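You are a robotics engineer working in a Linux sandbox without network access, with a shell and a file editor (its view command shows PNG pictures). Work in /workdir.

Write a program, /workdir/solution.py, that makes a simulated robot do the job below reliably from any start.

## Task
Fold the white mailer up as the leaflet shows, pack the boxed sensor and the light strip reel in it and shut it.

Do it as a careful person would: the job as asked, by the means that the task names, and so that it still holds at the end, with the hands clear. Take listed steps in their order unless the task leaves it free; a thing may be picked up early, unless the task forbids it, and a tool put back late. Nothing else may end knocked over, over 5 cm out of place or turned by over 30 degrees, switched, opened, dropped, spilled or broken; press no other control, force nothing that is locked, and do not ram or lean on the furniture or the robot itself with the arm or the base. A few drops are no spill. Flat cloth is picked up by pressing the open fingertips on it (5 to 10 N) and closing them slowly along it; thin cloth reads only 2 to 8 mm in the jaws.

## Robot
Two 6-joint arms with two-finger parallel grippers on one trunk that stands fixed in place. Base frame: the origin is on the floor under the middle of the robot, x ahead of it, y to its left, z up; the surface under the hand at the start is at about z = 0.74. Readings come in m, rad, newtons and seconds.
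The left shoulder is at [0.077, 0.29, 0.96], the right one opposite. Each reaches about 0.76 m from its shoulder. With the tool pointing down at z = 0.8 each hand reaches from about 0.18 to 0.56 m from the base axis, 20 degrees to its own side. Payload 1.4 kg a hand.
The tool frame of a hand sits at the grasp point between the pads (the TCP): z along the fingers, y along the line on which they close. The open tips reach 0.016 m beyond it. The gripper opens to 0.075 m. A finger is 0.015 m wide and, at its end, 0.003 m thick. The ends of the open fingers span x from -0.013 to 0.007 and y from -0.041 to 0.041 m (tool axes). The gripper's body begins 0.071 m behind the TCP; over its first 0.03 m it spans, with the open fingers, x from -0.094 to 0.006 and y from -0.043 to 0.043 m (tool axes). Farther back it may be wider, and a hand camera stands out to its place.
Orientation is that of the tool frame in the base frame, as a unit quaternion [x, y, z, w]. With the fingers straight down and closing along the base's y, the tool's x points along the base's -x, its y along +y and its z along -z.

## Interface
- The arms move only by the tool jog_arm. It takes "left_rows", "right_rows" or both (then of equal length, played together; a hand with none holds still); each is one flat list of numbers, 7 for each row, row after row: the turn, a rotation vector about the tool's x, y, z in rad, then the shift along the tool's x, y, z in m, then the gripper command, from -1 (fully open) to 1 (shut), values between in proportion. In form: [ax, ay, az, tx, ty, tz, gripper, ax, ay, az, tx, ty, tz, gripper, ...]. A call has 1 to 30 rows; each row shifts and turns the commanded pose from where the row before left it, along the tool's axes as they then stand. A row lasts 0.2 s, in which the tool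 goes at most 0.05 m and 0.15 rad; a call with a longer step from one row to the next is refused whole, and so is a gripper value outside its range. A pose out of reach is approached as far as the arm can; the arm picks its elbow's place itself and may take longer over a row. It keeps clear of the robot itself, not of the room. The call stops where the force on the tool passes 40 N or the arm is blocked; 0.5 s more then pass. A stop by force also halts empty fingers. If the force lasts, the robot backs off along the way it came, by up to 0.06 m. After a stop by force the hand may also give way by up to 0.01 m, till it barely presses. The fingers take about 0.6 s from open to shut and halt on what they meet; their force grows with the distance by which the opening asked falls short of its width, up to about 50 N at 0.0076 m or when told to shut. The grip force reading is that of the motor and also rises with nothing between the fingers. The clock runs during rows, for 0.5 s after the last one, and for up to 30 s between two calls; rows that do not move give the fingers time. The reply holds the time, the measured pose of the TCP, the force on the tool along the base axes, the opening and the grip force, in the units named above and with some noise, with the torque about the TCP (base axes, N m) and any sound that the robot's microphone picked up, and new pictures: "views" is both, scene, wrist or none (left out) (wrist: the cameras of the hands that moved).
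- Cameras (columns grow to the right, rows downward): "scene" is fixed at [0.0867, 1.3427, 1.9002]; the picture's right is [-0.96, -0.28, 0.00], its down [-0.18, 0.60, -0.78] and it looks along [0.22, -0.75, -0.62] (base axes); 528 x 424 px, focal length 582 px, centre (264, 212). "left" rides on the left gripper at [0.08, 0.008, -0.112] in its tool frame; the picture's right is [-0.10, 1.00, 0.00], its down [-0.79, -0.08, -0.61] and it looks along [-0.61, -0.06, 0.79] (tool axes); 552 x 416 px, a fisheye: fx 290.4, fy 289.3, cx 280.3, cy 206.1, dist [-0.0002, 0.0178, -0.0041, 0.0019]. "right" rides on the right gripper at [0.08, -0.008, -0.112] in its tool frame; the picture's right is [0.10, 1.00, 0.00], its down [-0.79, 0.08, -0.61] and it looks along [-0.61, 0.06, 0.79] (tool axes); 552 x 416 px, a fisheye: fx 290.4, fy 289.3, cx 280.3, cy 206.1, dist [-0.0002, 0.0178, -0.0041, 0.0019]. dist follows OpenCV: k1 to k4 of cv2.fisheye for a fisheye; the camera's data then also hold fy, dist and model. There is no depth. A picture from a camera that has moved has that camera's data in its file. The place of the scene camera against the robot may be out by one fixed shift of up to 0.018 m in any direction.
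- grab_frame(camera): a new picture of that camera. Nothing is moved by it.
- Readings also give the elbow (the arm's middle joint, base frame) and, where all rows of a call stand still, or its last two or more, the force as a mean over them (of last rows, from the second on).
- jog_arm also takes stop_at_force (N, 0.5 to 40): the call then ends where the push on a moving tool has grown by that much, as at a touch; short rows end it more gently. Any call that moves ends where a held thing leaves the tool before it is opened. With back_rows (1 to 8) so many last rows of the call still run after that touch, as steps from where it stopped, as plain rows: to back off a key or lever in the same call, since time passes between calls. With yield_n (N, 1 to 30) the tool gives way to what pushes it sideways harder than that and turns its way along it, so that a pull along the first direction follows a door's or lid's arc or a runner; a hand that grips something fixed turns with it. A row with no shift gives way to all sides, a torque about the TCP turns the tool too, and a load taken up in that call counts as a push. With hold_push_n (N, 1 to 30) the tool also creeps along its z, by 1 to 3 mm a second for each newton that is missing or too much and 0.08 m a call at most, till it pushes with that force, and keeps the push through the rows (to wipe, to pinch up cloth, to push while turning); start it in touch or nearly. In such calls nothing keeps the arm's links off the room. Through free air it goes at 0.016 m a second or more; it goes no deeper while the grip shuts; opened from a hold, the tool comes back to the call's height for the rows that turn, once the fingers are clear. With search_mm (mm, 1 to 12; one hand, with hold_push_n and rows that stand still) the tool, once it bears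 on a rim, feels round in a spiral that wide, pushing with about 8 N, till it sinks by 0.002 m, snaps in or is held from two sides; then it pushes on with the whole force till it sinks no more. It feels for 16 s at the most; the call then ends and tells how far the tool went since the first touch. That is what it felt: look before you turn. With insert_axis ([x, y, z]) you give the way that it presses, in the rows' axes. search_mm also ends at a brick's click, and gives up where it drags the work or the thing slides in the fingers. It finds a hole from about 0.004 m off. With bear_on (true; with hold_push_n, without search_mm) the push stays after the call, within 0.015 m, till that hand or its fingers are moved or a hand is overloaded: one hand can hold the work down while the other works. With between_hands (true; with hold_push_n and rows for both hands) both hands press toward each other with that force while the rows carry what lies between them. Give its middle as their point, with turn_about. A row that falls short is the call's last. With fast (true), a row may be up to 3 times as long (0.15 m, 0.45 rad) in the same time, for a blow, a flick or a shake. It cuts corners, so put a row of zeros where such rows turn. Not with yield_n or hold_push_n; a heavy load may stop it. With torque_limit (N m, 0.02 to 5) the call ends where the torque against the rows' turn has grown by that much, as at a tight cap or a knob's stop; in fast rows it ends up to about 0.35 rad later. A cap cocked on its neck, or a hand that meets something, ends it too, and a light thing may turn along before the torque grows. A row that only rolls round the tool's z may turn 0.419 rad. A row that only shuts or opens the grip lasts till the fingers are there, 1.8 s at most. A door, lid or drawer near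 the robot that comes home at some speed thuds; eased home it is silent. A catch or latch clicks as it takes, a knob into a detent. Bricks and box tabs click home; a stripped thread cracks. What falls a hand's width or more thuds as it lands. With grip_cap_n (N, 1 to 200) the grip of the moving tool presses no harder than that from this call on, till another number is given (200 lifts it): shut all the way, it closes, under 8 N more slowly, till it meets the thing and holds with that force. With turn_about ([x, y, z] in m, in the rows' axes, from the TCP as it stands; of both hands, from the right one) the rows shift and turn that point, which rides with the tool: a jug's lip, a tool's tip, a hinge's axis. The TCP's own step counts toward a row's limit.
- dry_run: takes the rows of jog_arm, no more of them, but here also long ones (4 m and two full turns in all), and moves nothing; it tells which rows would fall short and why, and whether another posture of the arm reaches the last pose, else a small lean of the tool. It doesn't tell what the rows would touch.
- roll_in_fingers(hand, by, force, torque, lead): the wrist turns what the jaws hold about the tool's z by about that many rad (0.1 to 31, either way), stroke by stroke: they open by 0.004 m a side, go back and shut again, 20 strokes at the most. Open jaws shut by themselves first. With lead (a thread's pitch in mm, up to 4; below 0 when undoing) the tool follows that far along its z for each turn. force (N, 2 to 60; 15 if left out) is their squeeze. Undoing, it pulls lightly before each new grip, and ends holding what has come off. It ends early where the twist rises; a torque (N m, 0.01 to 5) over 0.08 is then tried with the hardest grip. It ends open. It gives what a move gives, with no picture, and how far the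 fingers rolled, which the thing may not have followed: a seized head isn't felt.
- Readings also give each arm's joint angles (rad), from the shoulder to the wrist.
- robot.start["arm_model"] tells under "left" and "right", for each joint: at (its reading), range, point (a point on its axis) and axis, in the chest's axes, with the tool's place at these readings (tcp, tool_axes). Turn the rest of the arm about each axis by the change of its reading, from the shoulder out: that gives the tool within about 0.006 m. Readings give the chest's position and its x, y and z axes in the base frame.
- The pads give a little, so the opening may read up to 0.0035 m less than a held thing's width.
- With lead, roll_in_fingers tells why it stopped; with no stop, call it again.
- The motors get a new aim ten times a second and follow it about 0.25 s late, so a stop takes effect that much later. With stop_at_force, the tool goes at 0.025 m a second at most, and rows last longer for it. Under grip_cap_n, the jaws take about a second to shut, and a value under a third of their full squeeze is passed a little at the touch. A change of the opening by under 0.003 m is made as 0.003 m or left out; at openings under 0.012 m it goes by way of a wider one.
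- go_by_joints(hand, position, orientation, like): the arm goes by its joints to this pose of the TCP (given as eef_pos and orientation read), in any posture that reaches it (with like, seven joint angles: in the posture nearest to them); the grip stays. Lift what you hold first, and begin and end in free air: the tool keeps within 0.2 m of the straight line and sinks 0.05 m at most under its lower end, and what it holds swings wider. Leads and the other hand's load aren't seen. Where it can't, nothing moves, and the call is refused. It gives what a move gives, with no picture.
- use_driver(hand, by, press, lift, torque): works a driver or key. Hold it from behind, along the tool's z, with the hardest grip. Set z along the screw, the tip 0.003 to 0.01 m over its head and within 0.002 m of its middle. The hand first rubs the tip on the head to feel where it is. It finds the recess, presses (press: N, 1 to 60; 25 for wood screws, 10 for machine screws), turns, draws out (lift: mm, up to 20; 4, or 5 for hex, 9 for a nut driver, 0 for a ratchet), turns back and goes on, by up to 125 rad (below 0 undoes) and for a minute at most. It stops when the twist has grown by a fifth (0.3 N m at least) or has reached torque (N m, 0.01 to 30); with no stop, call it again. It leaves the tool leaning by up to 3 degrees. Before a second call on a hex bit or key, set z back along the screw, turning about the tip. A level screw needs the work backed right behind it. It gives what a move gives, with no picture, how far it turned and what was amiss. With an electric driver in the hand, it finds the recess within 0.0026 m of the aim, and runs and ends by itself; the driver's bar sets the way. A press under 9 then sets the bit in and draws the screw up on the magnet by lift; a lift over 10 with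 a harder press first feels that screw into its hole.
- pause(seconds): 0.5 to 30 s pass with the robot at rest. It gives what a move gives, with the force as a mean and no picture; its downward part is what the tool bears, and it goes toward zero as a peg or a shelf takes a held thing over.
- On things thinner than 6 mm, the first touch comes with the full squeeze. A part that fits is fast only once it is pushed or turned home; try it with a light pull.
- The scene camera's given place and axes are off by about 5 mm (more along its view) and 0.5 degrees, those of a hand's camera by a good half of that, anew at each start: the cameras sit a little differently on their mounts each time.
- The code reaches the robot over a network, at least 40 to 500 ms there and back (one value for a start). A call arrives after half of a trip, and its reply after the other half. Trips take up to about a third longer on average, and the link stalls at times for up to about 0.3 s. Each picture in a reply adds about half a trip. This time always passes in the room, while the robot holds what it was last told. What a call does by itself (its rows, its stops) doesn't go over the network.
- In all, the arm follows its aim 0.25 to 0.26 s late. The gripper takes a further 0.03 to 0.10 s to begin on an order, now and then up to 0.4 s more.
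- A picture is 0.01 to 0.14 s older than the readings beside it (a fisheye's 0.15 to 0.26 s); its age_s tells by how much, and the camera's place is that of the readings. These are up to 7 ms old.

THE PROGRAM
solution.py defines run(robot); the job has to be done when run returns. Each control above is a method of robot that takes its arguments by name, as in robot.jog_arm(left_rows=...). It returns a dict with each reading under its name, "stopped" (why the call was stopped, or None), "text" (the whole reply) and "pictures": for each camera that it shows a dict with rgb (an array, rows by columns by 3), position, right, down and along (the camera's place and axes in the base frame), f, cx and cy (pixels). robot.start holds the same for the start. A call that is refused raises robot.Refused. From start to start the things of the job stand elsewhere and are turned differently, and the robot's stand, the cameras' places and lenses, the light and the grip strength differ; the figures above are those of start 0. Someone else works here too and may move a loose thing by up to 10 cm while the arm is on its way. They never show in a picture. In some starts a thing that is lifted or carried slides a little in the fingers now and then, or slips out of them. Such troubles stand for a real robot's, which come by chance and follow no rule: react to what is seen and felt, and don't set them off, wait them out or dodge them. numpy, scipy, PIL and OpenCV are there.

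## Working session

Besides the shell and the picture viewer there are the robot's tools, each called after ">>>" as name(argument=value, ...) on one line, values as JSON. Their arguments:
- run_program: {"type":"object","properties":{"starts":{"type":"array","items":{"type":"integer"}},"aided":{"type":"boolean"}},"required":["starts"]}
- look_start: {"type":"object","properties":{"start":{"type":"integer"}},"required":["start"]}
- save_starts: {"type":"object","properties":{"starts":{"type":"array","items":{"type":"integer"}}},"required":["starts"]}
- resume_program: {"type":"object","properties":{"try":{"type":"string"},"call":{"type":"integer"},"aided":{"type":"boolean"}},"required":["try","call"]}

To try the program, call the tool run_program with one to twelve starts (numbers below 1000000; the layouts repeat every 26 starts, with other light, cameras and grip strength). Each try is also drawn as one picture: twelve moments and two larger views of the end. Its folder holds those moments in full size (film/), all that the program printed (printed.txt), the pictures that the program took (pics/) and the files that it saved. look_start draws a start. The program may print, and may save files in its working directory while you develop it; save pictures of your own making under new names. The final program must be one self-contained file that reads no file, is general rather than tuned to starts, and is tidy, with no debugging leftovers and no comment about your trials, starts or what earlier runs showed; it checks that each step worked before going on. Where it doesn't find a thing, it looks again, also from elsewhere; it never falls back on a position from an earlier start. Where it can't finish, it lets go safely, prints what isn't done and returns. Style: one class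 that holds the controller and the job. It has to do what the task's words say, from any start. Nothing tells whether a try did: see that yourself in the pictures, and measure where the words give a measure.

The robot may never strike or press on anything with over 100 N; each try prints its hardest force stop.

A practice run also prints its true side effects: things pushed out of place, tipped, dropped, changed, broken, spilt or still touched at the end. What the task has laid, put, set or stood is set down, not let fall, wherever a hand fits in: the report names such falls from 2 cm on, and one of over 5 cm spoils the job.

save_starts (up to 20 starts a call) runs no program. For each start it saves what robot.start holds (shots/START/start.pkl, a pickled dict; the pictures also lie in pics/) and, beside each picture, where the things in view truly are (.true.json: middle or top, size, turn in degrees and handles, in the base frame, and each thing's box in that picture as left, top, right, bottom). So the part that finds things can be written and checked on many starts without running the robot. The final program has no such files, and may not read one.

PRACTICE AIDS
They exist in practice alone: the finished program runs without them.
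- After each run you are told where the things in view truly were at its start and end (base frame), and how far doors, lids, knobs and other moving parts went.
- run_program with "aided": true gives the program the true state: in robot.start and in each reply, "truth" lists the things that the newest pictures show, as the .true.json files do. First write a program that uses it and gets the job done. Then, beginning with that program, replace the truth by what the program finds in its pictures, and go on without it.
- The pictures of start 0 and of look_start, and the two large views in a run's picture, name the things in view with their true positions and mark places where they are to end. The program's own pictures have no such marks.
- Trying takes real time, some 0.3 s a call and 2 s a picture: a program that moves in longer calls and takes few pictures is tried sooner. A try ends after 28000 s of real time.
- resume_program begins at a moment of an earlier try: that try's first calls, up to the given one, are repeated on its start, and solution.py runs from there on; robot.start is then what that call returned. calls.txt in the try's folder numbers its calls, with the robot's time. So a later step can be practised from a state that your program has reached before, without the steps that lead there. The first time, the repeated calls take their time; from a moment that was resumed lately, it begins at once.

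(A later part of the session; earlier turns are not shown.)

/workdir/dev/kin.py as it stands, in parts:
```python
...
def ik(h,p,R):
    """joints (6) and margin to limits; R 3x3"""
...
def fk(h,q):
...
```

```bash
cd /workdir; cat dev/base1.py; cat dev/mock.py
```

```text
import pickle, time, os, glob
HANDS=('left','right')
TIP=np.array([0.001,0,0.016])
KP=np.array([80,80,80,10,10,10.])
def rv(R): return Rot.from_matrix(R).as_rotvec()
def rm(v): return Rot.from_rotvec(v).as_matrix()
def tool(az,tilt,roll=0):
    """tool frame: leaning by tilt (deg) so that it points outward along az; roll about own z"""
    return (Rot.from_euler('z',az,degrees=True)*Rot.from_euler('y',-tilt,degrees=True)).as_matrix()@np.diag([-1.,1,-1])@Rot.from_euler('z',roll,degrees=True).as_matrix()
def find_tip(pic,uv):
    img=pic['rgb'].astype(np.float32).mean(2); k=4; a=np.arange(-14,14,1/k)
    g=np.stack(np.meshgrid(uv[0]+a,uv[1]+a),-1); v=cv2.remap(img,g[...,0].astype(np.float32),g[...,1].astype(np.float32),cv2.INTER_CUBIC)
    lo,hi=np.percentile(v,2),np.percentile(v,70); m=(v<(lo+hi)/2).astype(np.uint8)
    n,lab=cv2.connectedComponents(m); ids=lab[-1][lab[-1]>0]
    if not len(ids): return None
    pts=g[lab==np.bincount(ids).argmax()]; top=pts[:,1].min()
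    return pts[pts[:,1]<top+3].mean(0)
class B:
    def __init__(s, robot):
        s.r=robot; s.last=robot.start; s.g={'left':-1,'right':-1}; s.shots=[]; s.log=[]; s.n=0
        s.cmd={h:s.pose(h) for h in HANDS}; s.want=dict(s.cmd); s.truth={}; s.bias={h:(np.zeros(3),np.eye(3)) for h in HANDS}
        s.band={h:np.array([[-8,-16,-20,-15,-12,-10],[8,20,12,15,12,10]])/1000 for h in HANDS}
        s.dir={h:np.zeros(6,int) for h in HANDS}; s.camoff={h:np.zeros(3) for h in HANDS}; s.F={h:np.zeros(3) for h in HANDS}; s.Rw={}; s.pt={h:TIP for h in HANDS}
        if s.last['t']>0:
            f=min(glob.glob('/workdir/ck/*.pkl'),key=lambda f:(round(abs(float(f[12:].split('_')[0])-s.last['t'])*0.01+abs(float(f[12:-4].split('_')[1])-s.last['left_eef_pos'][0]),3),-os.path.getmtime(f))); print(f)
            s.__dict__.update(pickle.load(open(f,'rb')))
        s.note(s.last)
    def ck(s,name=''):
        s.last=s.r.pause(seconds=0.5); s.n+=1
        os.makedirs('/workdir/ck',exist_ok=True)
        pickle.dump({k:v for k,v in s.__dict__.items() if k not in('r','last','shots','log')},open('/workdir/ck/%.2f_%.4f.pkl'%(s.last['t'],s.last['left_eef_pos'][0]),'wb'))
        print('CK',name,s.n,s.last['t'])
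    def note(s,r):
        s.fresh=[]
        for t in r.get('truth',[]) or []:
            n=t['name'].replace('white mailer ',''); s.truth[n]=t; s.fresh.append(n)
    def pose(s,h):
        return np.array(s.last[h+'_eef_pos']), Rot.from_quat(s.last[h+'_orientation']).as_matrix()
    def q(s,h): return np.array(s.last[h+'_joint angles'])[[0,1,3,4,5,6]]
    def est(s,h):
        p,R=s.pose(h); dp,dR=s.bias[h]; return p+dp,R@dR
    def tip(s,h):
        p,R=s.est(h); return (p+R@s.pt[h]-s.c)@s.M*1000
    def rows(s,h,ways,step=0.035,ast=0.11,F=None):
        p,R=s.want[h]; out=[]; q0=s.q(h); pts=[]
        for p1,R1 in ways:
            p1=np.array(p1,float); v=rv(R.T@R1)
            n=int(max(1,np.ceil(np.linalg.norm(p1-p)/step),np.ceil(np.linalg.norm(v)/ast)))
            pts+=[(p+(p1-p)*i/n,R@rm(v*i/n)) for i in range(1,n+1)]; p,R=p1,R1
        F0=s.F[h]; F=F0 if F is None else np.array(F,float); s.F[h]=F
        if F0.any() or F.any(): q0=ik(h,*s.want[h])[0]
        s.want[h]=(p,R); worst=9
        for i,(p,R) in enumerate(pts):
            q,m=ik(h,p,R); worst=min(worst,m)
            s.dir[h]=np.where(q-q0>0.001,1,np.where(q-q0<-0.001,0,s.dir[h])); q0=np.where(abs(q-q0)>0.001,q,q0)
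            pf,Rf,P,A=fk(h,q); f=F0+(F-F0)*(i+1)/len(pts)
            qc=q+s.band[h][s.dir[h],range(6)]+np.cross(A,pf+Rf@s.pt[h]-P)@f/KP
            pc,Rc,_,_=fk(h,np.clip(qc,LIM[:,0]+0.005,LIM[:,1]-0.005)); pc=pc+p-pf; p0,R0=s.cmd[h]; v=rv(R0.T@Rc)
            n=int(max(1,np.ceil(np.linalg.norm(pc-p0)/0.049),np.ceil(np.linalg.norm(v)/0.148)))
            for k in range(n): out.append([*(v/n),*((pc-p0)/n@(R0@rm(v*k/n))),s.g[h]])
            s.cmd[h]=(pc,Rc)
        if worst<0.02: print('IK!',h,p,q,worst)
        return out
    def jog(s,rows,hold=0,**k):
        n=max(len(r) for r in rows.values())+hold
        rows={h:r+[[0,0,0,0,0,0,s.g[h]]]*(n-len(r)) for h,r in rows.items()}
        for i in range(0,n,30):
            s.last=s.r.jog_arm(**{h+'_rows':[float(x) for x in np.ravel(r[i:i+30])] for h,r in rows.items()},**k); s.n+=1
            s.log.append(({k:v for k,v in s.last.items() if k not in('pictures','truth')},dict(s.cmd)))
            x=[l for l in s.last['text'].split('\n') if not l.startswith(('left_','right_','t:','chest','pictures')) and 'joints allow' not in l]
            if x: print('   !!',x)
    def go(s,h,p,R=None,**k):
        s.jog({h:s.rows(h,[(p,s.want[h][1] if R is None else R)])},**k)
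    def learn(s,h,q0):
        q=s.q(h); lag=ik(h,*s.cmd[h])[0]-q
        for j in range(6):
            d=s.dir[h][j]; sg=2*d-1
            if (q[j]-q0[j])*sg>0.0015: s.band[h][d,j]+=0.6*(lag[j]-s.band[h][d,j])
            elif (ik(h,*s.want[h])[0][j]-q[j])*sg>0.002: s.band[h][d,j]+=sg*0.002
    def settle(s,h,tol=1.2,n=4):
        for i in range(n):
            p,R=s.pose(h); pw,Rw=s.want[h]
            if np.linalg.norm(p+R@s.pt[h]-pw-Rw@s.pt[h])<tol/1000: break
            q0=s.q(h); s.jog({h:s.rows(h,[s.want[h]])},hold=2); s.learn(h,q0)
    def read_of(s,h,tip,R):
        R=s.M@R; p=s.c+s.M@np.array(tip,float)/1000-R@s.pt[h]; dp,dR=s.bias[h]
        return p-dp,R@dR.T
    def plan(s,h,tips,R=None,F=None,step=35,ast=0.11):
        if np.ndim(tips)==1: tips=[tips]
        if R is None: R=s.Rw[h]
        Rs=R if np.ndim(R)==3 else [R]*len(tips); s.Rw[h]=Rs[-1]
        return s.rows(h,[s.read_of(h,t,Q) for t,Q in zip(tips,Rs)],step/1000,ast,None if F is None else s.M@F)
    def to(s,h,tips,R=None,F=None,step=35,ast=0.11,say=True,fine=0,hold=2,**k):
        q0=s.q(h); s.jog({h:s.plan(h,tips,R,F,step,ast)},hold,**k)
        if fine: s.learn(h,q0); s.settle(h,n=fine-1)
        if say: s.say(h,np.reshape(tips,(-1,3))[-1])
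    def say(s,h,t=None):
        print(h[0],np.round(t).astype(int) if t is not None else '','tip',np.round(s.tip(h),1),'F',np.round(np.array(s.last[h+'_force'])@s.M,1),'g%.1f'%(s.last[h+'_finger_gap']*1000) if s.g[h]<1 or s.last[h+'_finger_gap']>0.0005 else '')
    def grip(s,h,g,n=4,**k):
        s.g[h]=g; s.jog({h:[]},n,**k)
    def snap(s,cam,tag=''):
        r=s.r.grab_frame(camera=cam); s.note(r); s.n+=1
        s.shots.append(dict(tag=tag,cam=cam,pic=r['pictures'][cam],read={k:v for k,v in s.last.items() if k not in('pictures',)},truth=dict(s.truth),fresh=s.fresh,cmd=dict(s.cmd),bias=dict(s.bias),camoff=dict(s.camoff),c=getattr(s,'c',None),M=getattr(s,'M',None)))
        return r['pictures'][cam]
    def angles(s,tag='',cams=('scene',)):
        fr=set()
        for c in cams: s.snap(c,tag); fr|=set(s.fresh)
        m=s.truth['white mailer']
        print('   ',tag,' '.join('%s=%d'%(SHORT[n],round(s.truth[n]['now'])) for n in sorted(fr) if abs(s.truth[n].get('now',0))>0.7),np.round((np.array(m['centre'])-s.c)@s.M*1000),m['yaw'],m['tilt'])
    def calib(s,h):
        pic=s.snap(h,'calib'); p,R=s.pose(h); g=s.last[h+'_finger_gap']/2+0.001
        T=np.array([[0.007,-g,0.015],[0.007,g,0.015]])@R.T+p
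        uv=[find_tip(pic,u) for u in project(pic,T)]; d=rays(pic,np.array(uv))
        A=[np.eye(3)-np.outer(x,x) for x in d]; pos=np.linalg.solve(sum(A),sum(a@t for a,t in zip(A,T)))
        s.camoff[h]=(pos-pic['position'])@R; print('calib',h,np.round(s.camoff[h]*1000,1))
    def look(s,h):
        pic=s.snap(h,'look'); p,R=s.pose(h); pe,Re=s.est(h); D=Re@R.T; arm=pic['position']+R@s.camoff[h]-p
        pos,Rc,q=fit_flat(pic,s.c+[0,0,0.0015],s.M,pe+D@arm,D@camR(pic))
        D=Rc@camR(pic).T; tcp=pos-D@arm
        s.bias[h]=(tcp-p,R.T@D@R); print('look',h,q[0],'%.2f'%q[1],np.round((tcp-p)*1000,1),np.round(np.degrees(rv(s.bias[h][1])),1))
    def save(s): pickle.dump(s.shots,open('shots.pkl','wb')); pickle.dump(s.log,open('log.pkl','wb'))
    def mframe(s):
        m=s.truth['white mailer']; a=np.radians(m['yaw']+90)
        s.c=np.array(m['centre']); s.c[2]=0.74; s.M=rm([0,0,a])
SHORT={'front wall':'F','back wall':'B','lid':'LID','tuck flap':'TUCK'}
for a in HANDS:
    for n,k in (('front ear','fe'),('back ear','be'),('outer wall','o'),('wall top','t'),('inner wall','i'),('lid wing','w')): SHORT[a+' '+n]=a[0].upper()+k
def run(robot):
    b=B(robot)
    try: exp(b)
    finally: b.save()
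def ry(a): return Rot.from_euler('y',a,degrees=True).as_matrix()
def rx(a): return Rot.from_euler('x',a,degrees=True).as_matrix()
def rz(a): return Rot.from_euler('z',a,degrees=True).as_matrix()
def gv(mm): return 1-2*mm/75.
def press(b,h,xy,R,N=15,look=True):
    b.to(h,[*xy,25],R,fine=2,say=False)
    if look: b.look(h)
    b.to(h,[*xy,9],fine=2,say=False); b.to(h,[*xy,1],step=3,say=False); b.to(h,[*xy,1],F=[0,0,-N],say=False); b.say(h); print(b.last[h+'_wrist_torque'])
def pinch(b,h,x,yA,sg,N,cap,ends,gap=75,lean=-3,look=False,az=0):
    """A is the finger on the card; sg: side of the blank"""
    b.grip(h,gv(gap),2); b.pt[h]=np.array([0.001,-sg*gap/2000,0.016]); T=lambda a: rx(sg*a)@tool(az,0)
    b.to(h,[x,sg*yA,25],T(lean),fine=2,say=False)
    if look: b.look(h)
    b.to(h,[x,sg*yA,8],fine=3,say=False)
    b.to(h,[x,sg*yA,2],step=2,say=False); b.to(h,[x,sg*yA,2],F=[0,0,-N],say=False); tq=[b.last[h+'_wrist_torque'][0]]
    for i in range(3):
        e=-sg*tq[-1]/(N*gap/2000)-0.6
        if abs(e)<0.3: break
        lean-=np.clip(e*1.5,-1,1); b.to(h,[x,sg*yA,2],T(lean),say=False); tq.append(b.last[h+'_wrist_torque'][0])
    print('lean',lean,tq); b.say(h)
    b.grip(h,1,5,grip_cap_n=cap); b.pt[h]=np.array([0.001,-sg*b.last[h+'_finger_gap']/2,0.016]); b.say(h); t=b.tip(h); t[2]=2; print(b.last[h+'_finger_force'],b.last[h+'_wrist_torque'])
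    for e in ends:
        b.to(h,t,T(e),ast=0.07,hold=0); b.angles('%d'%e,(h,)); print(b.last[h+'_finger_force'],b.last[h+'_wrist_torque'])
        if b.last[h+'_finger_force']<1: break
    b.grip(h,-1,2); b.to(h,b.tip(h)+[0,0,30],F=[0,0,0],say=False); b.angles('set',(h,))
def comp(b,h):
    p,R,P,A=fk(h,b.q(h)); J=np.cross(A,p+R@b.pt[h]-P)@b.M
    return J.T@(J/KP[:,None])*1000
def push(b,h,t,R,n,f,tol=2,fmax=15,it=3,**k):
    """go to t pushing along n; returns the force that it took"""
    n=np.array(n,float)
    for i in range(it):
        b.to(h,t,R,F=f*n,say=False,**k); e=(np.array(t)-b.tip(h))@n
        if abs(e)<tol: break
        f=np.clip(f+0.9*e/(n@comp(b,h)@n),0,fmax)
    print('  push',np.round(t),'tip',b.tip(h).round(1),'f%.1f'%f,'F',np.round(np.array(b.last[h+'_force'])@b.M,1)); return f
"""kinematic stand-in: catches crashes and reach problems of an experiment before a real try"""
import pickle,json,sys,os,io,contextlib,numpy as np,glob
from scipy.spatial.transform import Rotation as Rot
os.chdir('/tmp')
G={}; exec(compile(open('/workdir/solution.py').read(),'solution.py','exec'),G)
arg=sys.argv[1] if len(sys.argv)>1 else '0'
class Robot:
    class Refused(Exception): pass
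    def __init__(s):
        n=arg.split(':')[0]
        s.start=pickle.load(open('/workdir/shots/%s/start.pkl'%n,'rb')); tr={}
        for c in ('scene','left','right'):
            for t in json.load(open('/workdir/shots/%s/pics/000_%s.true.json'%(n,c)))['things']: tr[t['name']]=t
        s.start['truth']=list(tr.values()); s.s=dict(s.start); s.s['text']=''
        if ':' in arg:
            f=glob.glob('/workdir/ck/%s*'%arg.split(':')[1])[0]; d=pickle.load(open(f,'rb'))
            s.s['t']=float(f[12:].split('_')[0]); s.start['t']=s.s['t']
            for h in ('left','right'):
                p,R=d['want'][h]; s.put(h,p,R)
            s.s['left_eef_pos'][0]=float(f[12:-4].split('_')[1]); s.start=dict(s.s)
    def put(s,h,p,R):
        s.s[h+'_eef_pos']=list(p); s.s[h+'_orientation']=list(Rot.from_matrix(R).as_quat()); q=G['ik'](h,p,R)[0]; s.s[h+'_joint angles']=list(np.insert(q,2,0))
    def jog_arm(s,**k):
        for h in ('left','right'):
            if h+'_rows' in k:
                r=np.reshape(k[h+'_rows'],(-1,7)); assert len(r)<=30 and abs(r[:,6]).max()<=1
                s.put(h,*s.b.want[h]); s.s[h+'_finger_gap']=max(0.03*(r[-1,6]>0.99 and 'grip_cap_n' in k),(1-r[-1,6])*0.0375)
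        s.s['t']+=0.5+0.2*len(r); return dict(s.s)
    def pause(s,seconds): return dict(s.s)
    def grab_frame(s,camera): return dict(s.s)
r=Robot(); B=G['B']; B.look=lambda s,h,*a,**k:None; B.calib=lambda s,h:None; B.ck=lambda s,n='':None; B.learn=lambda *a:None
buf=io.StringIO()
try:
    with contextlib.redirect_stdout(buf):
        b=B(r); r.b=b; G['exp'](b)
finally:
    print('\n'.join(l for l in buf.getvalue().split('\n') if 'IK!' in l or 'COL' in l)[:1500]); print('mock t=%.0f'%r.s['t'])
```

View /workdir/start0/pics/000_scene.png

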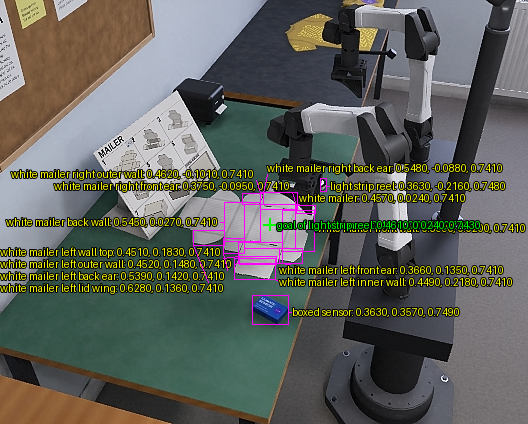

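```bash
cd /workdir; cat solution.py | sed -n '/^def exp/,$p'; ls runs; ls runs/026_start0; cat dev/view.py dev/zoom.py; python3 -c "
import json
for t in json.load(open('shots/11/pics/000_scene.true.json'))['things']: print(t)
" | cut -c1-420
```

```text
def exp(b):
    rng=np.random.default_rng(1); b.mframe(); b.c0=b.c.copy()
    def ok(h,p,R):
        q,m=ik(h,p,R)
        P=np.array([[0,0,0.016],[0.105,0,-0.14],[0.105,0,-0.11],[-0.094,0.055,-0.06],[-0.094,-0.055,-0.06],[0,0.07,-0.06],[0,-0.07,-0.06],[-0.044,0,-0.2]])@R.T+p
        return m>0.1 and (P[:,2]>0.78).all() and ((P[:,0]>0.22)|(P[:,2]>0.92)).all()
    for h,o,sg in (('left','right',1),('right','left',-1)):
        b.go(o,[0.27,-sg*0.45,0.95],tool(0,10)); b.go(h,[0.33,sg*0.2,0.9],tool(-sg*20,10))
        n=0
        while n<22:
            p=b.c+[rng.uniform(-0.13,0.12),sg*rng.uniform(-0.08,0.2),rng.uniform(0.06,0.17)]
            R=rx(-sg*rng.uniform(-25,55))@ry(-rng.uniform(0,35))@tool(sg*rng.uniform(-110,50),0)
            p0,R0=b.want[h]; v=rv(R0.T@R)
            if not all(ok(h,p0+(p-p0)*t,R0@rm(v*t)) for t in np.linspace(0.1,1,10)): continue
            b.go(h,p,R,hold=3); b.snap(h,'cal'); n+=1
002_start1
004_start13
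005_start13
006_start11
007_start11
008_start11
009_start0
010_start0
011_start0
012_start0
013_start0
014_start0
015_start0
016_start0
017_start0
018_start0
019_start0
020_start0
021_start0
022_start0
023_start0
024_start0
025_start0
026_start0
027_start11
027_start3
calls.txt
film
film.png
log.pkl
pics
printed.txt
shots.pkl
solution.py
import sys,pickle,cv2,numpy as np,glob
# usage: view.py run idx-range cols scale
run=glob.glob('/workdir/runs/%s*'%sys.argv[1])[0]
S=pickle.load(open(run+'/shots.pkl','rb'))
idx=eval('np.r_[%s]'%sys.argv[2]) if len(sys.argv)>2 and sys.argv[2]!='all' else range(len(S))
cols=int(sys.argv[3]) if len(sys.argv)>3 else 3
sc=float(sys.argv[4]) if len(sys.argv)>4 else 1
ims=[]
for i in idx:
    if i>=len(S): continue
    im=S[i]['pic']['rgb'][:,:,::-1].copy()
    im=(255*(im/255.)**0.7).astype(np.uint8)
    im=cv2.resize(im,(int(552*sc),int(416*sc)),interpolation=cv2.INTER_AREA if sc<1 else cv2.INTER_CUBIC)
    cv2.putText(im,'%d %s %s'%(i,S[i]['cam'][0],S[i]['tag']),(4,14),0,0.5,(0,255,255),1,cv2.LINE_AA); ims.append(im)
while len(ims)%cols: ims.append(ims[0]*0)
cv2.imwrite('/tmp/m.png',np.vstack([np.hstack(ims[i:i+cols]) for i in range(0,len(ims),cols)]))
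print(len(S))
import sys,pickle,cv2,numpy as np,glob
# zoom.py run idx x0,y0,x1,y1 scale cols
run=glob.glob('/workdir/runs/%s*'%sys.argv[1])[0]; S=pickle.load(open(run+'/shots.pkl','rb'))
idx=eval('np.r_[%s]'%sys.argv[2]); x0,y0,x1,y1=eval(sys.argv[3]); sc=float(sys.argv[4]); cols=int(sys.argv[5]); ims=[]
for i in idx:
    im=S[i]['pic']['rgb'][y0:y1,x0:x1,::-1]; im=(255*(im/255.)**0.7).astype(np.uint8)
    im=cv2.resize(im,None,fx=sc,fy=sc,interpolation=cv2.INTER_CUBIC)
    cv2.putText(im,'%d %s'%(i,S[i]['tag']),(4,14),0,0.5,(0,255,255),1,cv2.LINE_AA); ims.append(im)
while len(ims)%cols: ims.append(ims[0]*0)
cv2.imwrite('/tmp/m.png',np.vstack([np.hstack(ims[i:i+cols]) for i in range(0,len(ims),cols)]))
{'name': 'white mailer', 'centre': [0.413, 0.002, 0.741], 'size': [0.186, 0.113, 0.003], 'yaw': -74.0, 'tilt': 0, 'foot_top_z': [0.74, 0.743], 'box': [257, 157, 317, 217]}
{'name': 'boxed sensor', 'centre': [0.352, 0.436, 0.749], 'size': [0.08, 0.05, 0.019], 'yaw': -175.0, 'tilt': 0, 'foot_top_z': [0.74, 0.759], 'box': [200, 347, 263, 396]}
{'name': 'white mailer inside', 'top': [0.417, 0.003, 0.743], 'size': [0.142, 0.086], 'yaw': -74.0}
{'name': 'light strip reel', 'centre': [0.461, -0.386, 0.748], 'size': [0.056, 0.056, 0.017], 'yaw': -156.0, 'tilt': 0, 'foot_top_z': [0.74, 0.757], 'box': [309, 83, 330, 97]}
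{'name': 'white mailer right front ear', 'centre': [0.36, -0.132, 0.741], 'handles': [[0.369, -0.15, 0.741]], 'moves': 'turns', 'axis': [-0.96, -0.27, 0.0], 'pivot': [0.352, -0.108, 0.741], 'now': -0.0, 'shut_open': [90.0, 0.0], 'box': [318, 145, 345, 160]}
{'name': 'white mailer right outer wall', 'centre': [0.447, -0.118, 0.741], 'moves': 'turns', 'axis': [-0.96, -0.27, 0.0], 'pivot': [0.438, -0.088, 0.741], 'now': -0.0, 'shut_open': [90.0, 0.0], 'box': [288, 140, 318, 158]}
{'name': 'white mailer right wall top', 'centre': [0.456, -0.152, 0.741], 'moves': 'turns', 'axis': [-0.96, -0.27, 0.0], 'pivot': [0.455, -0.148, 0.741], 'now': 0.0, 'shut_open': [90.0, 0.0]}
{'name': 'white mailer right inner wall', 'centre': [0.465, -0.185, 0.741], 'handles': [[0.471, -0.207, 0.741]], 'moves': 'turns', 'axis': [-0.96, -0.27, 0.0], 'pivot': [0.457, -0.155, 0.741], 'now': 0.0, 'shut_open': [90.0, 0.0], 'box': [289, 125, 316, 140]}
{'name': 'white mailer left inner wall', 'centre': [0.361, 0.189, 0.741], 'handles': [[0.355, 0.212, 0.741]], 'moves': 'turns', 'axis': [0.96, 0.27, 0.0], 'pivot': [0.369, 0.159, 0.741], 'now': 0.0, 'shut_open': [90.0, 0.0], 'box': [253, 239, 313, 270]}
{'name': 'white mailer left wall top', 'centre': [0.37, 0.156, 0.741], 'moves': 'turns', 'axis': [0.96, 0.27, 0.0], 'pivot': [0.371, 0.153, 0.741], 'now': 0.0, 'shut_open': [90.0, 0.0], 'box': [255, 237, 313, 243]}
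{'name': 'white mailer front wall', 'centre': [0.329, -0.021, 0.741], 'moves': 'turns', 'axis': [-0.27, 0.96, 0.0], 'pivot': [0.359, -0.013, 0.741], 'now': 0.0, 'shut_open': [90.0, 0.0], 'box': [315, 159, 348, 218]}
{'name': 'white mailer left outer wall', 'centre': [0.379, 0.123, 0.741], 'moves': 'turns', 'axis': [0.96, 0.27, 0.0], 'pivot': [0.388, 0.092, 0.741], 'now': -0.0, 'shut_open': [90.0, 0.0], 'box': [253, 213, 316, 241]}
{'name': 'white mailer left front ear', 'centre': [0.299, 0.09, 0.741], 'handles': [[0.297, 0.109, 0.741]], 'moves': 'turns', 'axis': [0.96, 0.27, 0.0], 'pivot': [0.303, 0.065, 0.741], 'now': -0.0, 'shut_open': [90.0, 0.0], 'box': [316, 215, 347, 237]}
{'name': 'white mailer left back ear', 'centre': [0.466, 0.136, 0.741], 'handles': [[0.457, 0.154, 0.741]], 'moves': 'turns', 'axis': [0.96, 0.27, 0.0], 'pivot': [0.474, 0.113, 0.741], 'now': 0.0, 'shut_open': [90.0, 0.0], 'box': [226, 210, 256, 232]}
{'name': 'white mailer right back ear', 'centre': [0.527, -0.085, 0.741], 'handles': [[0.529, -0.105, 0.741]], 'moves': 'turns', 'axis': [-0.96, -0.27, 0.0], 'pivot': [0.523, -0.061, 0.741], 'now': 0.0, 'shut_open': [90.0, 0.0], 'box': [239, 144, 261, 156]}
{'name': 'white mailer back wall', 'centre': [0.498, 0.026, 0.741], 'moves': 'turns', 'axis': [0.27, -0.96, 0.0], 'pivot': [0.467, 0.017, 0.741], 'now': -0.0, 'shut_open': [90.0, 0.0], 'box': [225, 155, 265, 213]}
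```

```bash
cd /workdir; cat dev/cal1.py dev/cal2.py; python3 dev/view.py 026 all 4 0.5
```

```text
import pickle,sys,glob
exec(open('dev/kin.py').read()+open('dev/cam.py').read()+open('dev/flat.py').read())
out={}
for run in sys.argv[1:]:
    S=pickle.load(open('runs/%s/shots.pkl'%run,'rb'))
    for h in ('left','right'):
        D=[]; dR=np.eye(3); dp=np.zeros(3)
        for s in S:
            if s['cam']!=h: continue
            pic=s['pic']; R0=camR(pic); c=s['c']+[0,0,0.0015]; best=None
            for t in range(8):
                v=np.zeros(3) if t==0 else np.random.randn(3)*0.035
                pos,R,q=fit_flat(pic,c,s['M'],pic['position']+dp,R0@dR@Rot.from_rotvec(v).as_matrix())
                if best is None or q[0]>best[2][0]: best=(pos,R,q)
                if q[0]>120 and q[1]<0.4: break
            pos,R,q=best
            pos,R,f=fit_flat(pic,c,s['M'],pos,R,ranges=(3,3),full=True); w=f['ok']&(abs(f['e'])<1); H=f['J'][w].T@f['J'][w]
            if q[0]>60 and q[1]<0.6:
                dR=R0.T@R; dp=pos-pic['position']; D.append(dict(q=np.array(s['read'][h+'_joint angles'])[[0,1,3,4,5,6]],p=np.array(s['read'][h+'_eef_pos']),R=Rot.from_quat(s['read'][h+'_orientation']).as_matrix(),cp=np.array(pic['position']),cR=R0,pos=pos,Rc=R,H=H,n=q[0],c=s['c'],cmd=s['cmd'][h]))
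            print(q[0],end=' ')
        print(run,h,len(D)); out[run,h]=D
pickle.dump(out,open('/tmp/cal.pkl','wb'))
import pickle,sys
from scipy.optimize import least_squares
exec(open('dev/kin.py').read())
out=pickle.load(open('/tmp/cal.pkl','rb'))
rm=lambda v:Rot.from_rotvec(v).as_matrix()
for (run,h),D in out.items():
  for mode in (0,1,2):
    def pred(x,d):
        p,R,P,A=fk(h,d['q']); com=p+R@[-0.03,0,-0.11]
        tau=np.cross(A,com-P)[:,2]
        dq=x[:6].copy()
        if mode>=1: dq+=x[15:21]*tau
        if mode>=2: dq+=x[21:27]*np.sign(ik(h,*d['cmd'])[0]-d['q'])
        p1,R1,_,_=fk(h,d['q']+dq); Q=R1@R.T
        pos=p1+(d['p']-p)+Q@(d['cp']-d['p']+d['R']@x[6:9]); Rc=Q@d['cR']@rm(x[9:12])
        Y=rm([0,0,x[14]]); return d['c']+Y@(pos-d['c'])+[x[12],x[13],0],Y@Rc
    def err(x,d):
        pos,Rc=pred(x,d); return np.r_[pos-d['pos'],Rot.from_matrix(Rc@d['Rc'].T).as_rotvec()]
    W=[np.linalg.cholesky(np.linalg.inv(np.linalg.inv(d['H']+np.eye(6))*2+np.diag([0.0003**2]*3+[0.001**2]*3))).T for d in D]
    sig=np.array([0.03]*6+[0.003]*3+[0.005]*3+[0.0005,0.0005,0.005]+[0.2]*6+[0.01]*6)
    r=least_squares(lambda x:np.r_[np.concatenate([w@err(x,d) for w,d in zip(W,D)]),x/sig],np.zeros(27),loss='soft_l1',x_scale=sig)
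    E=np.array([err(r.x,d) for d in D]); T=np.array([e[:3]+np.cross(e[3:],d['p']-d['cp']) for e,d in zip(E,D)])
    print(run,h,mode,'cost %.0f'%r.cost,'tip rms',(np.sqrt((T**2).mean(0))*1000).round(2),'rot',np.degrees(np.sqrt((E[:,3:]**2).mean(0))).round(2))
    print('    off',(r.x[:6]*1000).round(),'cam',(r.x[6:12]*1000).round(1),'flex',(r.x[15:21]*1000).round(),'play',(r.x[21:]*1000).round(1))
13
```

View /tmp/m.png

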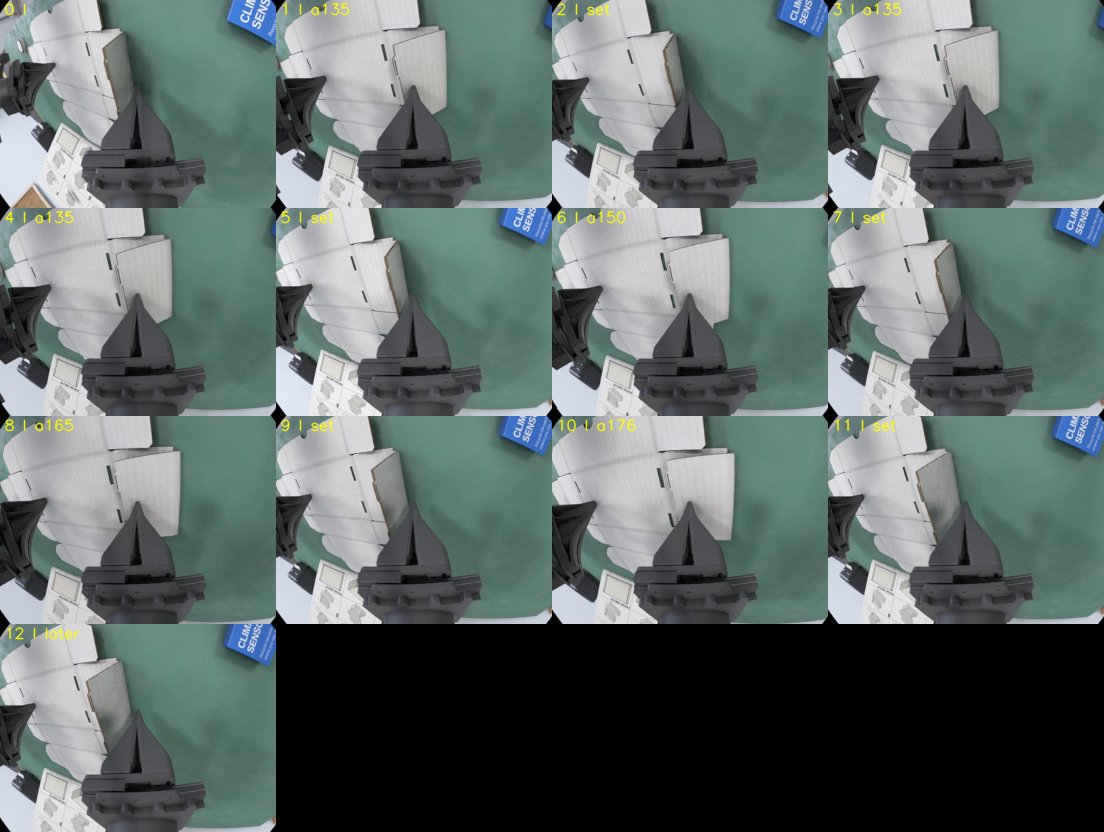

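```bash
cd /workdir; cat > /tmp/a.py <<'E'
import pickle,glob
exec(open('dev/kin.py').read())
E=[]
for n in range(26):
    s=pickle.load(open('shots/%d/start.pkl'%n,'rb'))
    for h in ('left','right'):
        q=np.array(s[h+'_joint angles'])[[0,1,3,4,5,6]]; p,R,_,_=fk(h,q)
        E.append(np.r_[(p-s[h+'_eef_pos'])*1000,Rot.from_matrix(R.T@Rot.from_quat(s[h+'_orientation']).as_matrix()).as_rotvec()*1000,s['chest position']])
E=np.array(E); print(E.mean(0),E.std(0),abs(E).max(0))
for run in ('027_start11','027_start3'):
    L=pickle.load(open('runs/%s/log.pkl'%run,'rb'))
    for h in ('left','right'):
        X=[];prev=None;E=[]
        for r,cmd in L:
            q=np.array(r[h+'_joint angles'])[[0,1,3,4,5,6]]; qc=ik(h,*cmd[h])[0]; p,R,P,A=fk(h,q)
            E.append((p-r[h+'_eef_pos'])*1000)
            if prev is not None and abs(q-prev).max()>0.05:
                X.append((qc-q,q-prev,np.cross(A,p+R@[-0.03,0,-0.11]-P)[:,2]))
            prev=q
        X=np.array(X); print(run,h,len(X),'fk',np.mean(E,0),np.std(E,0))
        for j in range(6):
            m=abs(X[:,1,j])>0.08; lag=X[m,0,j]*1000; sg=np.sign(X[m,1,j]); tau=X[m,2,j]
            o=[]
            for A in (np.c_[sg,sg*0+1],np.c_[sg,sg*0+1,tau,sg*abs(tau)]):
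                c=np.linalg.lstsq(A,lag,rcond=1e-3)[0]; o.append('%s res %.1f'%(c.round(1),(lag-A@c).std()))
            print('  ',j,m.sum(),*o)
E
python3 /tmp/a.py
```

```text
[-0.0115  0.1462 -0.0207  0.4343  0.0502  0.6121 -0.      0.      0.96  ] [0.2412 0.2328 0.2572 1.0247 1.2585 1.1634 0.0001 0.0001 0.0001] [0.5928 0.7052 0.4978 3.0212 2.993  3.0503 0.0002 0.0002 0.9602]
027_start11 left 24 fk [ 0.0416 -0.0938  0.0769] [0.282  0.217  0.2364]
   0 19 [ 5.6 -2.7] res 4.1 [ 5.6 -2.7  0.   0. ] res 4.1
   1 20 [21.4 -0.1] res 14.2 [ -2.9 -22.3 -49.3  55.7] res 13.6
   2 21 [20.8 -7.2] res 12.5 [  1.5  27.4 133.   71.3] res 12.2
   3 23 [14.6  5.5] res 14.3 [  19.6    7.   134.  -226.5] res 13.9
   4 21 [13.2 -2.7] res 3.2 [12.  -2.  90.1 29.4] res 2.5
   5 23 [13.2 -3. ] res 5.9 [  14.7   -2.8   93.4 -358.3] res 5.7
027_start11 right 23 fk [ 0.0501 -0.0663  0.0235] [0.2739 0.2652 0.2952]
   0 18 [ 3.4 -0.1] res 3.8 [ 3.4 -0.1  0.   0. ] res 3.8
   1 19 [12.8  5.2] res 13.4 [  77.4  -64.2 -209.3 -197.3] res 10.3
   2 21 [ 8.5 -5.9] res 13.3 [-32.4   9.9  51.9 158. ] res 12.5
   3 21 [11.  -2.1] res 14.0 [  3.6   2.9  96.2 147.7] res 13.1
   4 21 [12.5 -0.3] res 4.1 [  8.8   2.8 200.2  64.2] res 3.6
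   5 23 [12.5  3.1] res 8.6 [   18.8     0.8   747.7 -1694.4] res 6.2
027_start3 left 24 fk [-0.0286 -0.0202 -0.0447] [0.2939 0.2546 0.3075]
   0 22 [ 3.6 -0. ] res 3.2 [ 3.6 -0.   0.   0. ] res 3.2
   1 21 [17.8  3.8] res 15.5 [  3.3 -14.  -42.3  32.2] res 15.2
   2 24 [13.  -8.7] res 16.4 [-18.3 -10.3 -10.8 121.8] res 16.2
   3 23 [16.3 -2.1] res 14.3 [ 16.9  -0.6  48.4 -29.3] res 14.3
   4 19 [14.5 -1.6] res 3.1 [ 11.9  -0.3  76.4 114. ] res 2.3
   5 22 [13.5 -2.9] res 11.1 [   19.9    -3.    588.6 -1692.3] res 9.9
027_start3 right 23 fk [-0.027  -0.0265  0.0306] [0.2519 0.239  0.2851]
   0 20 [ 5.4 -0.8] res 3.8 [ 5.4 -0.8  0.   0. ] res 3.8
   1 20 [13.  6.] res 11.5 [ 13.7 -10.3 -48.6  -6.8] res 11.2
   2 19 [12.8 -8. ] res 13.2 [ -27.3  -41.5 -143.8  169.2] res 12.4
   3 22 [ 8.5 -3.4] res 11.6 [  9.6   2.2 174.4 -65.7] res 10.8
   4 21 [11.4 -0.3] res 5.9 [  7.7   1.8 127.  118.8] res 5.4
   5 23 [9.4 2.7] res 5.5 [   9.8    1.2  652.9 -378.3] res 4.6
```

```bash
cd /workdir; cat > /tmp/a.py <<'E'
import pickle,cv2,numpy as np
S=pickle.load(open('runs/026_start0/shots.pkl','rb'))
rows=[]
for i in (0,11):
    im=S[i]['pic']['rgb'][30:260,130:330].astype(np.float32)+4
    L=np.log(im); g=(L[...,1]-L[...,0]); b=(L[...,0]-L[...,2]); v=im.mean(2)
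    f=lambda a:cv2.cvtColor(np.clip(a,0,255).astype(np.uint8),cv2.COLOR_GRAY2BGR)
    rows.append(np.hstack([im[...,::-1].clip(0,255).astype(np.uint8),f(128+g*250),f(128+b*250)]))
    print(im[100,20],im[60,180],im[130,125])
cv2.imwrite('/tmp/m.png',cv2.resize(np.vstack(rows),None,fx=2,fy=2,interpolation=cv2.INTER_CUBIC))
for n in range(0,26,2):
    im=pickle.load(open('shots/%d/start.pkl'%n,'rb'))['pictures']['left']['rgb'].reshape(-1,3).astype(float)
    g=np.log(im[:,1]+4)-np.log(im[:,0]+4); t=im[(g>0.2)&(im[:,1]>im[:,2])]; w=im[im.min(1)>np.percentile(im.min(1),93)]
    print(n,np.median(t,0),np.median(w,0))
E
python3 /tmp/a.py
```

```text
[180. 181. 184.] [ 72. 104.  91.] [58. 62. 59.]
[192. 190. 193.] [ 73. 109.  96.] [100. 101.  99.]
0 [63. 96. 85.] [192. 194. 198.]
2 [65. 97. 83.] [202. 203. 211.]
4 [62. 99. 87.] [205. 220. 225.]
6 [57. 87. 78.] [187. 191. 202.]
8 [61. 95. 85.] [193. 196. 201.]
10 [ 67. 103.  90.] [238. 241. 243.]
12 [64. 96. 83.] [194. 194. 198.]
14 [55. 82. 72.] [180. 180. 186.]
16 [ 59. 102.  96.] [190. 214. 234.]
18 [ 70. 110.  97.] [218. 229. 236.]
20 [52. 76. 62.] [182. 176. 178.]
22 [62. 96. 84.] [192. 200. 206.]
24 [ 69. 107.  97.] [236. 241. 247.]
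```

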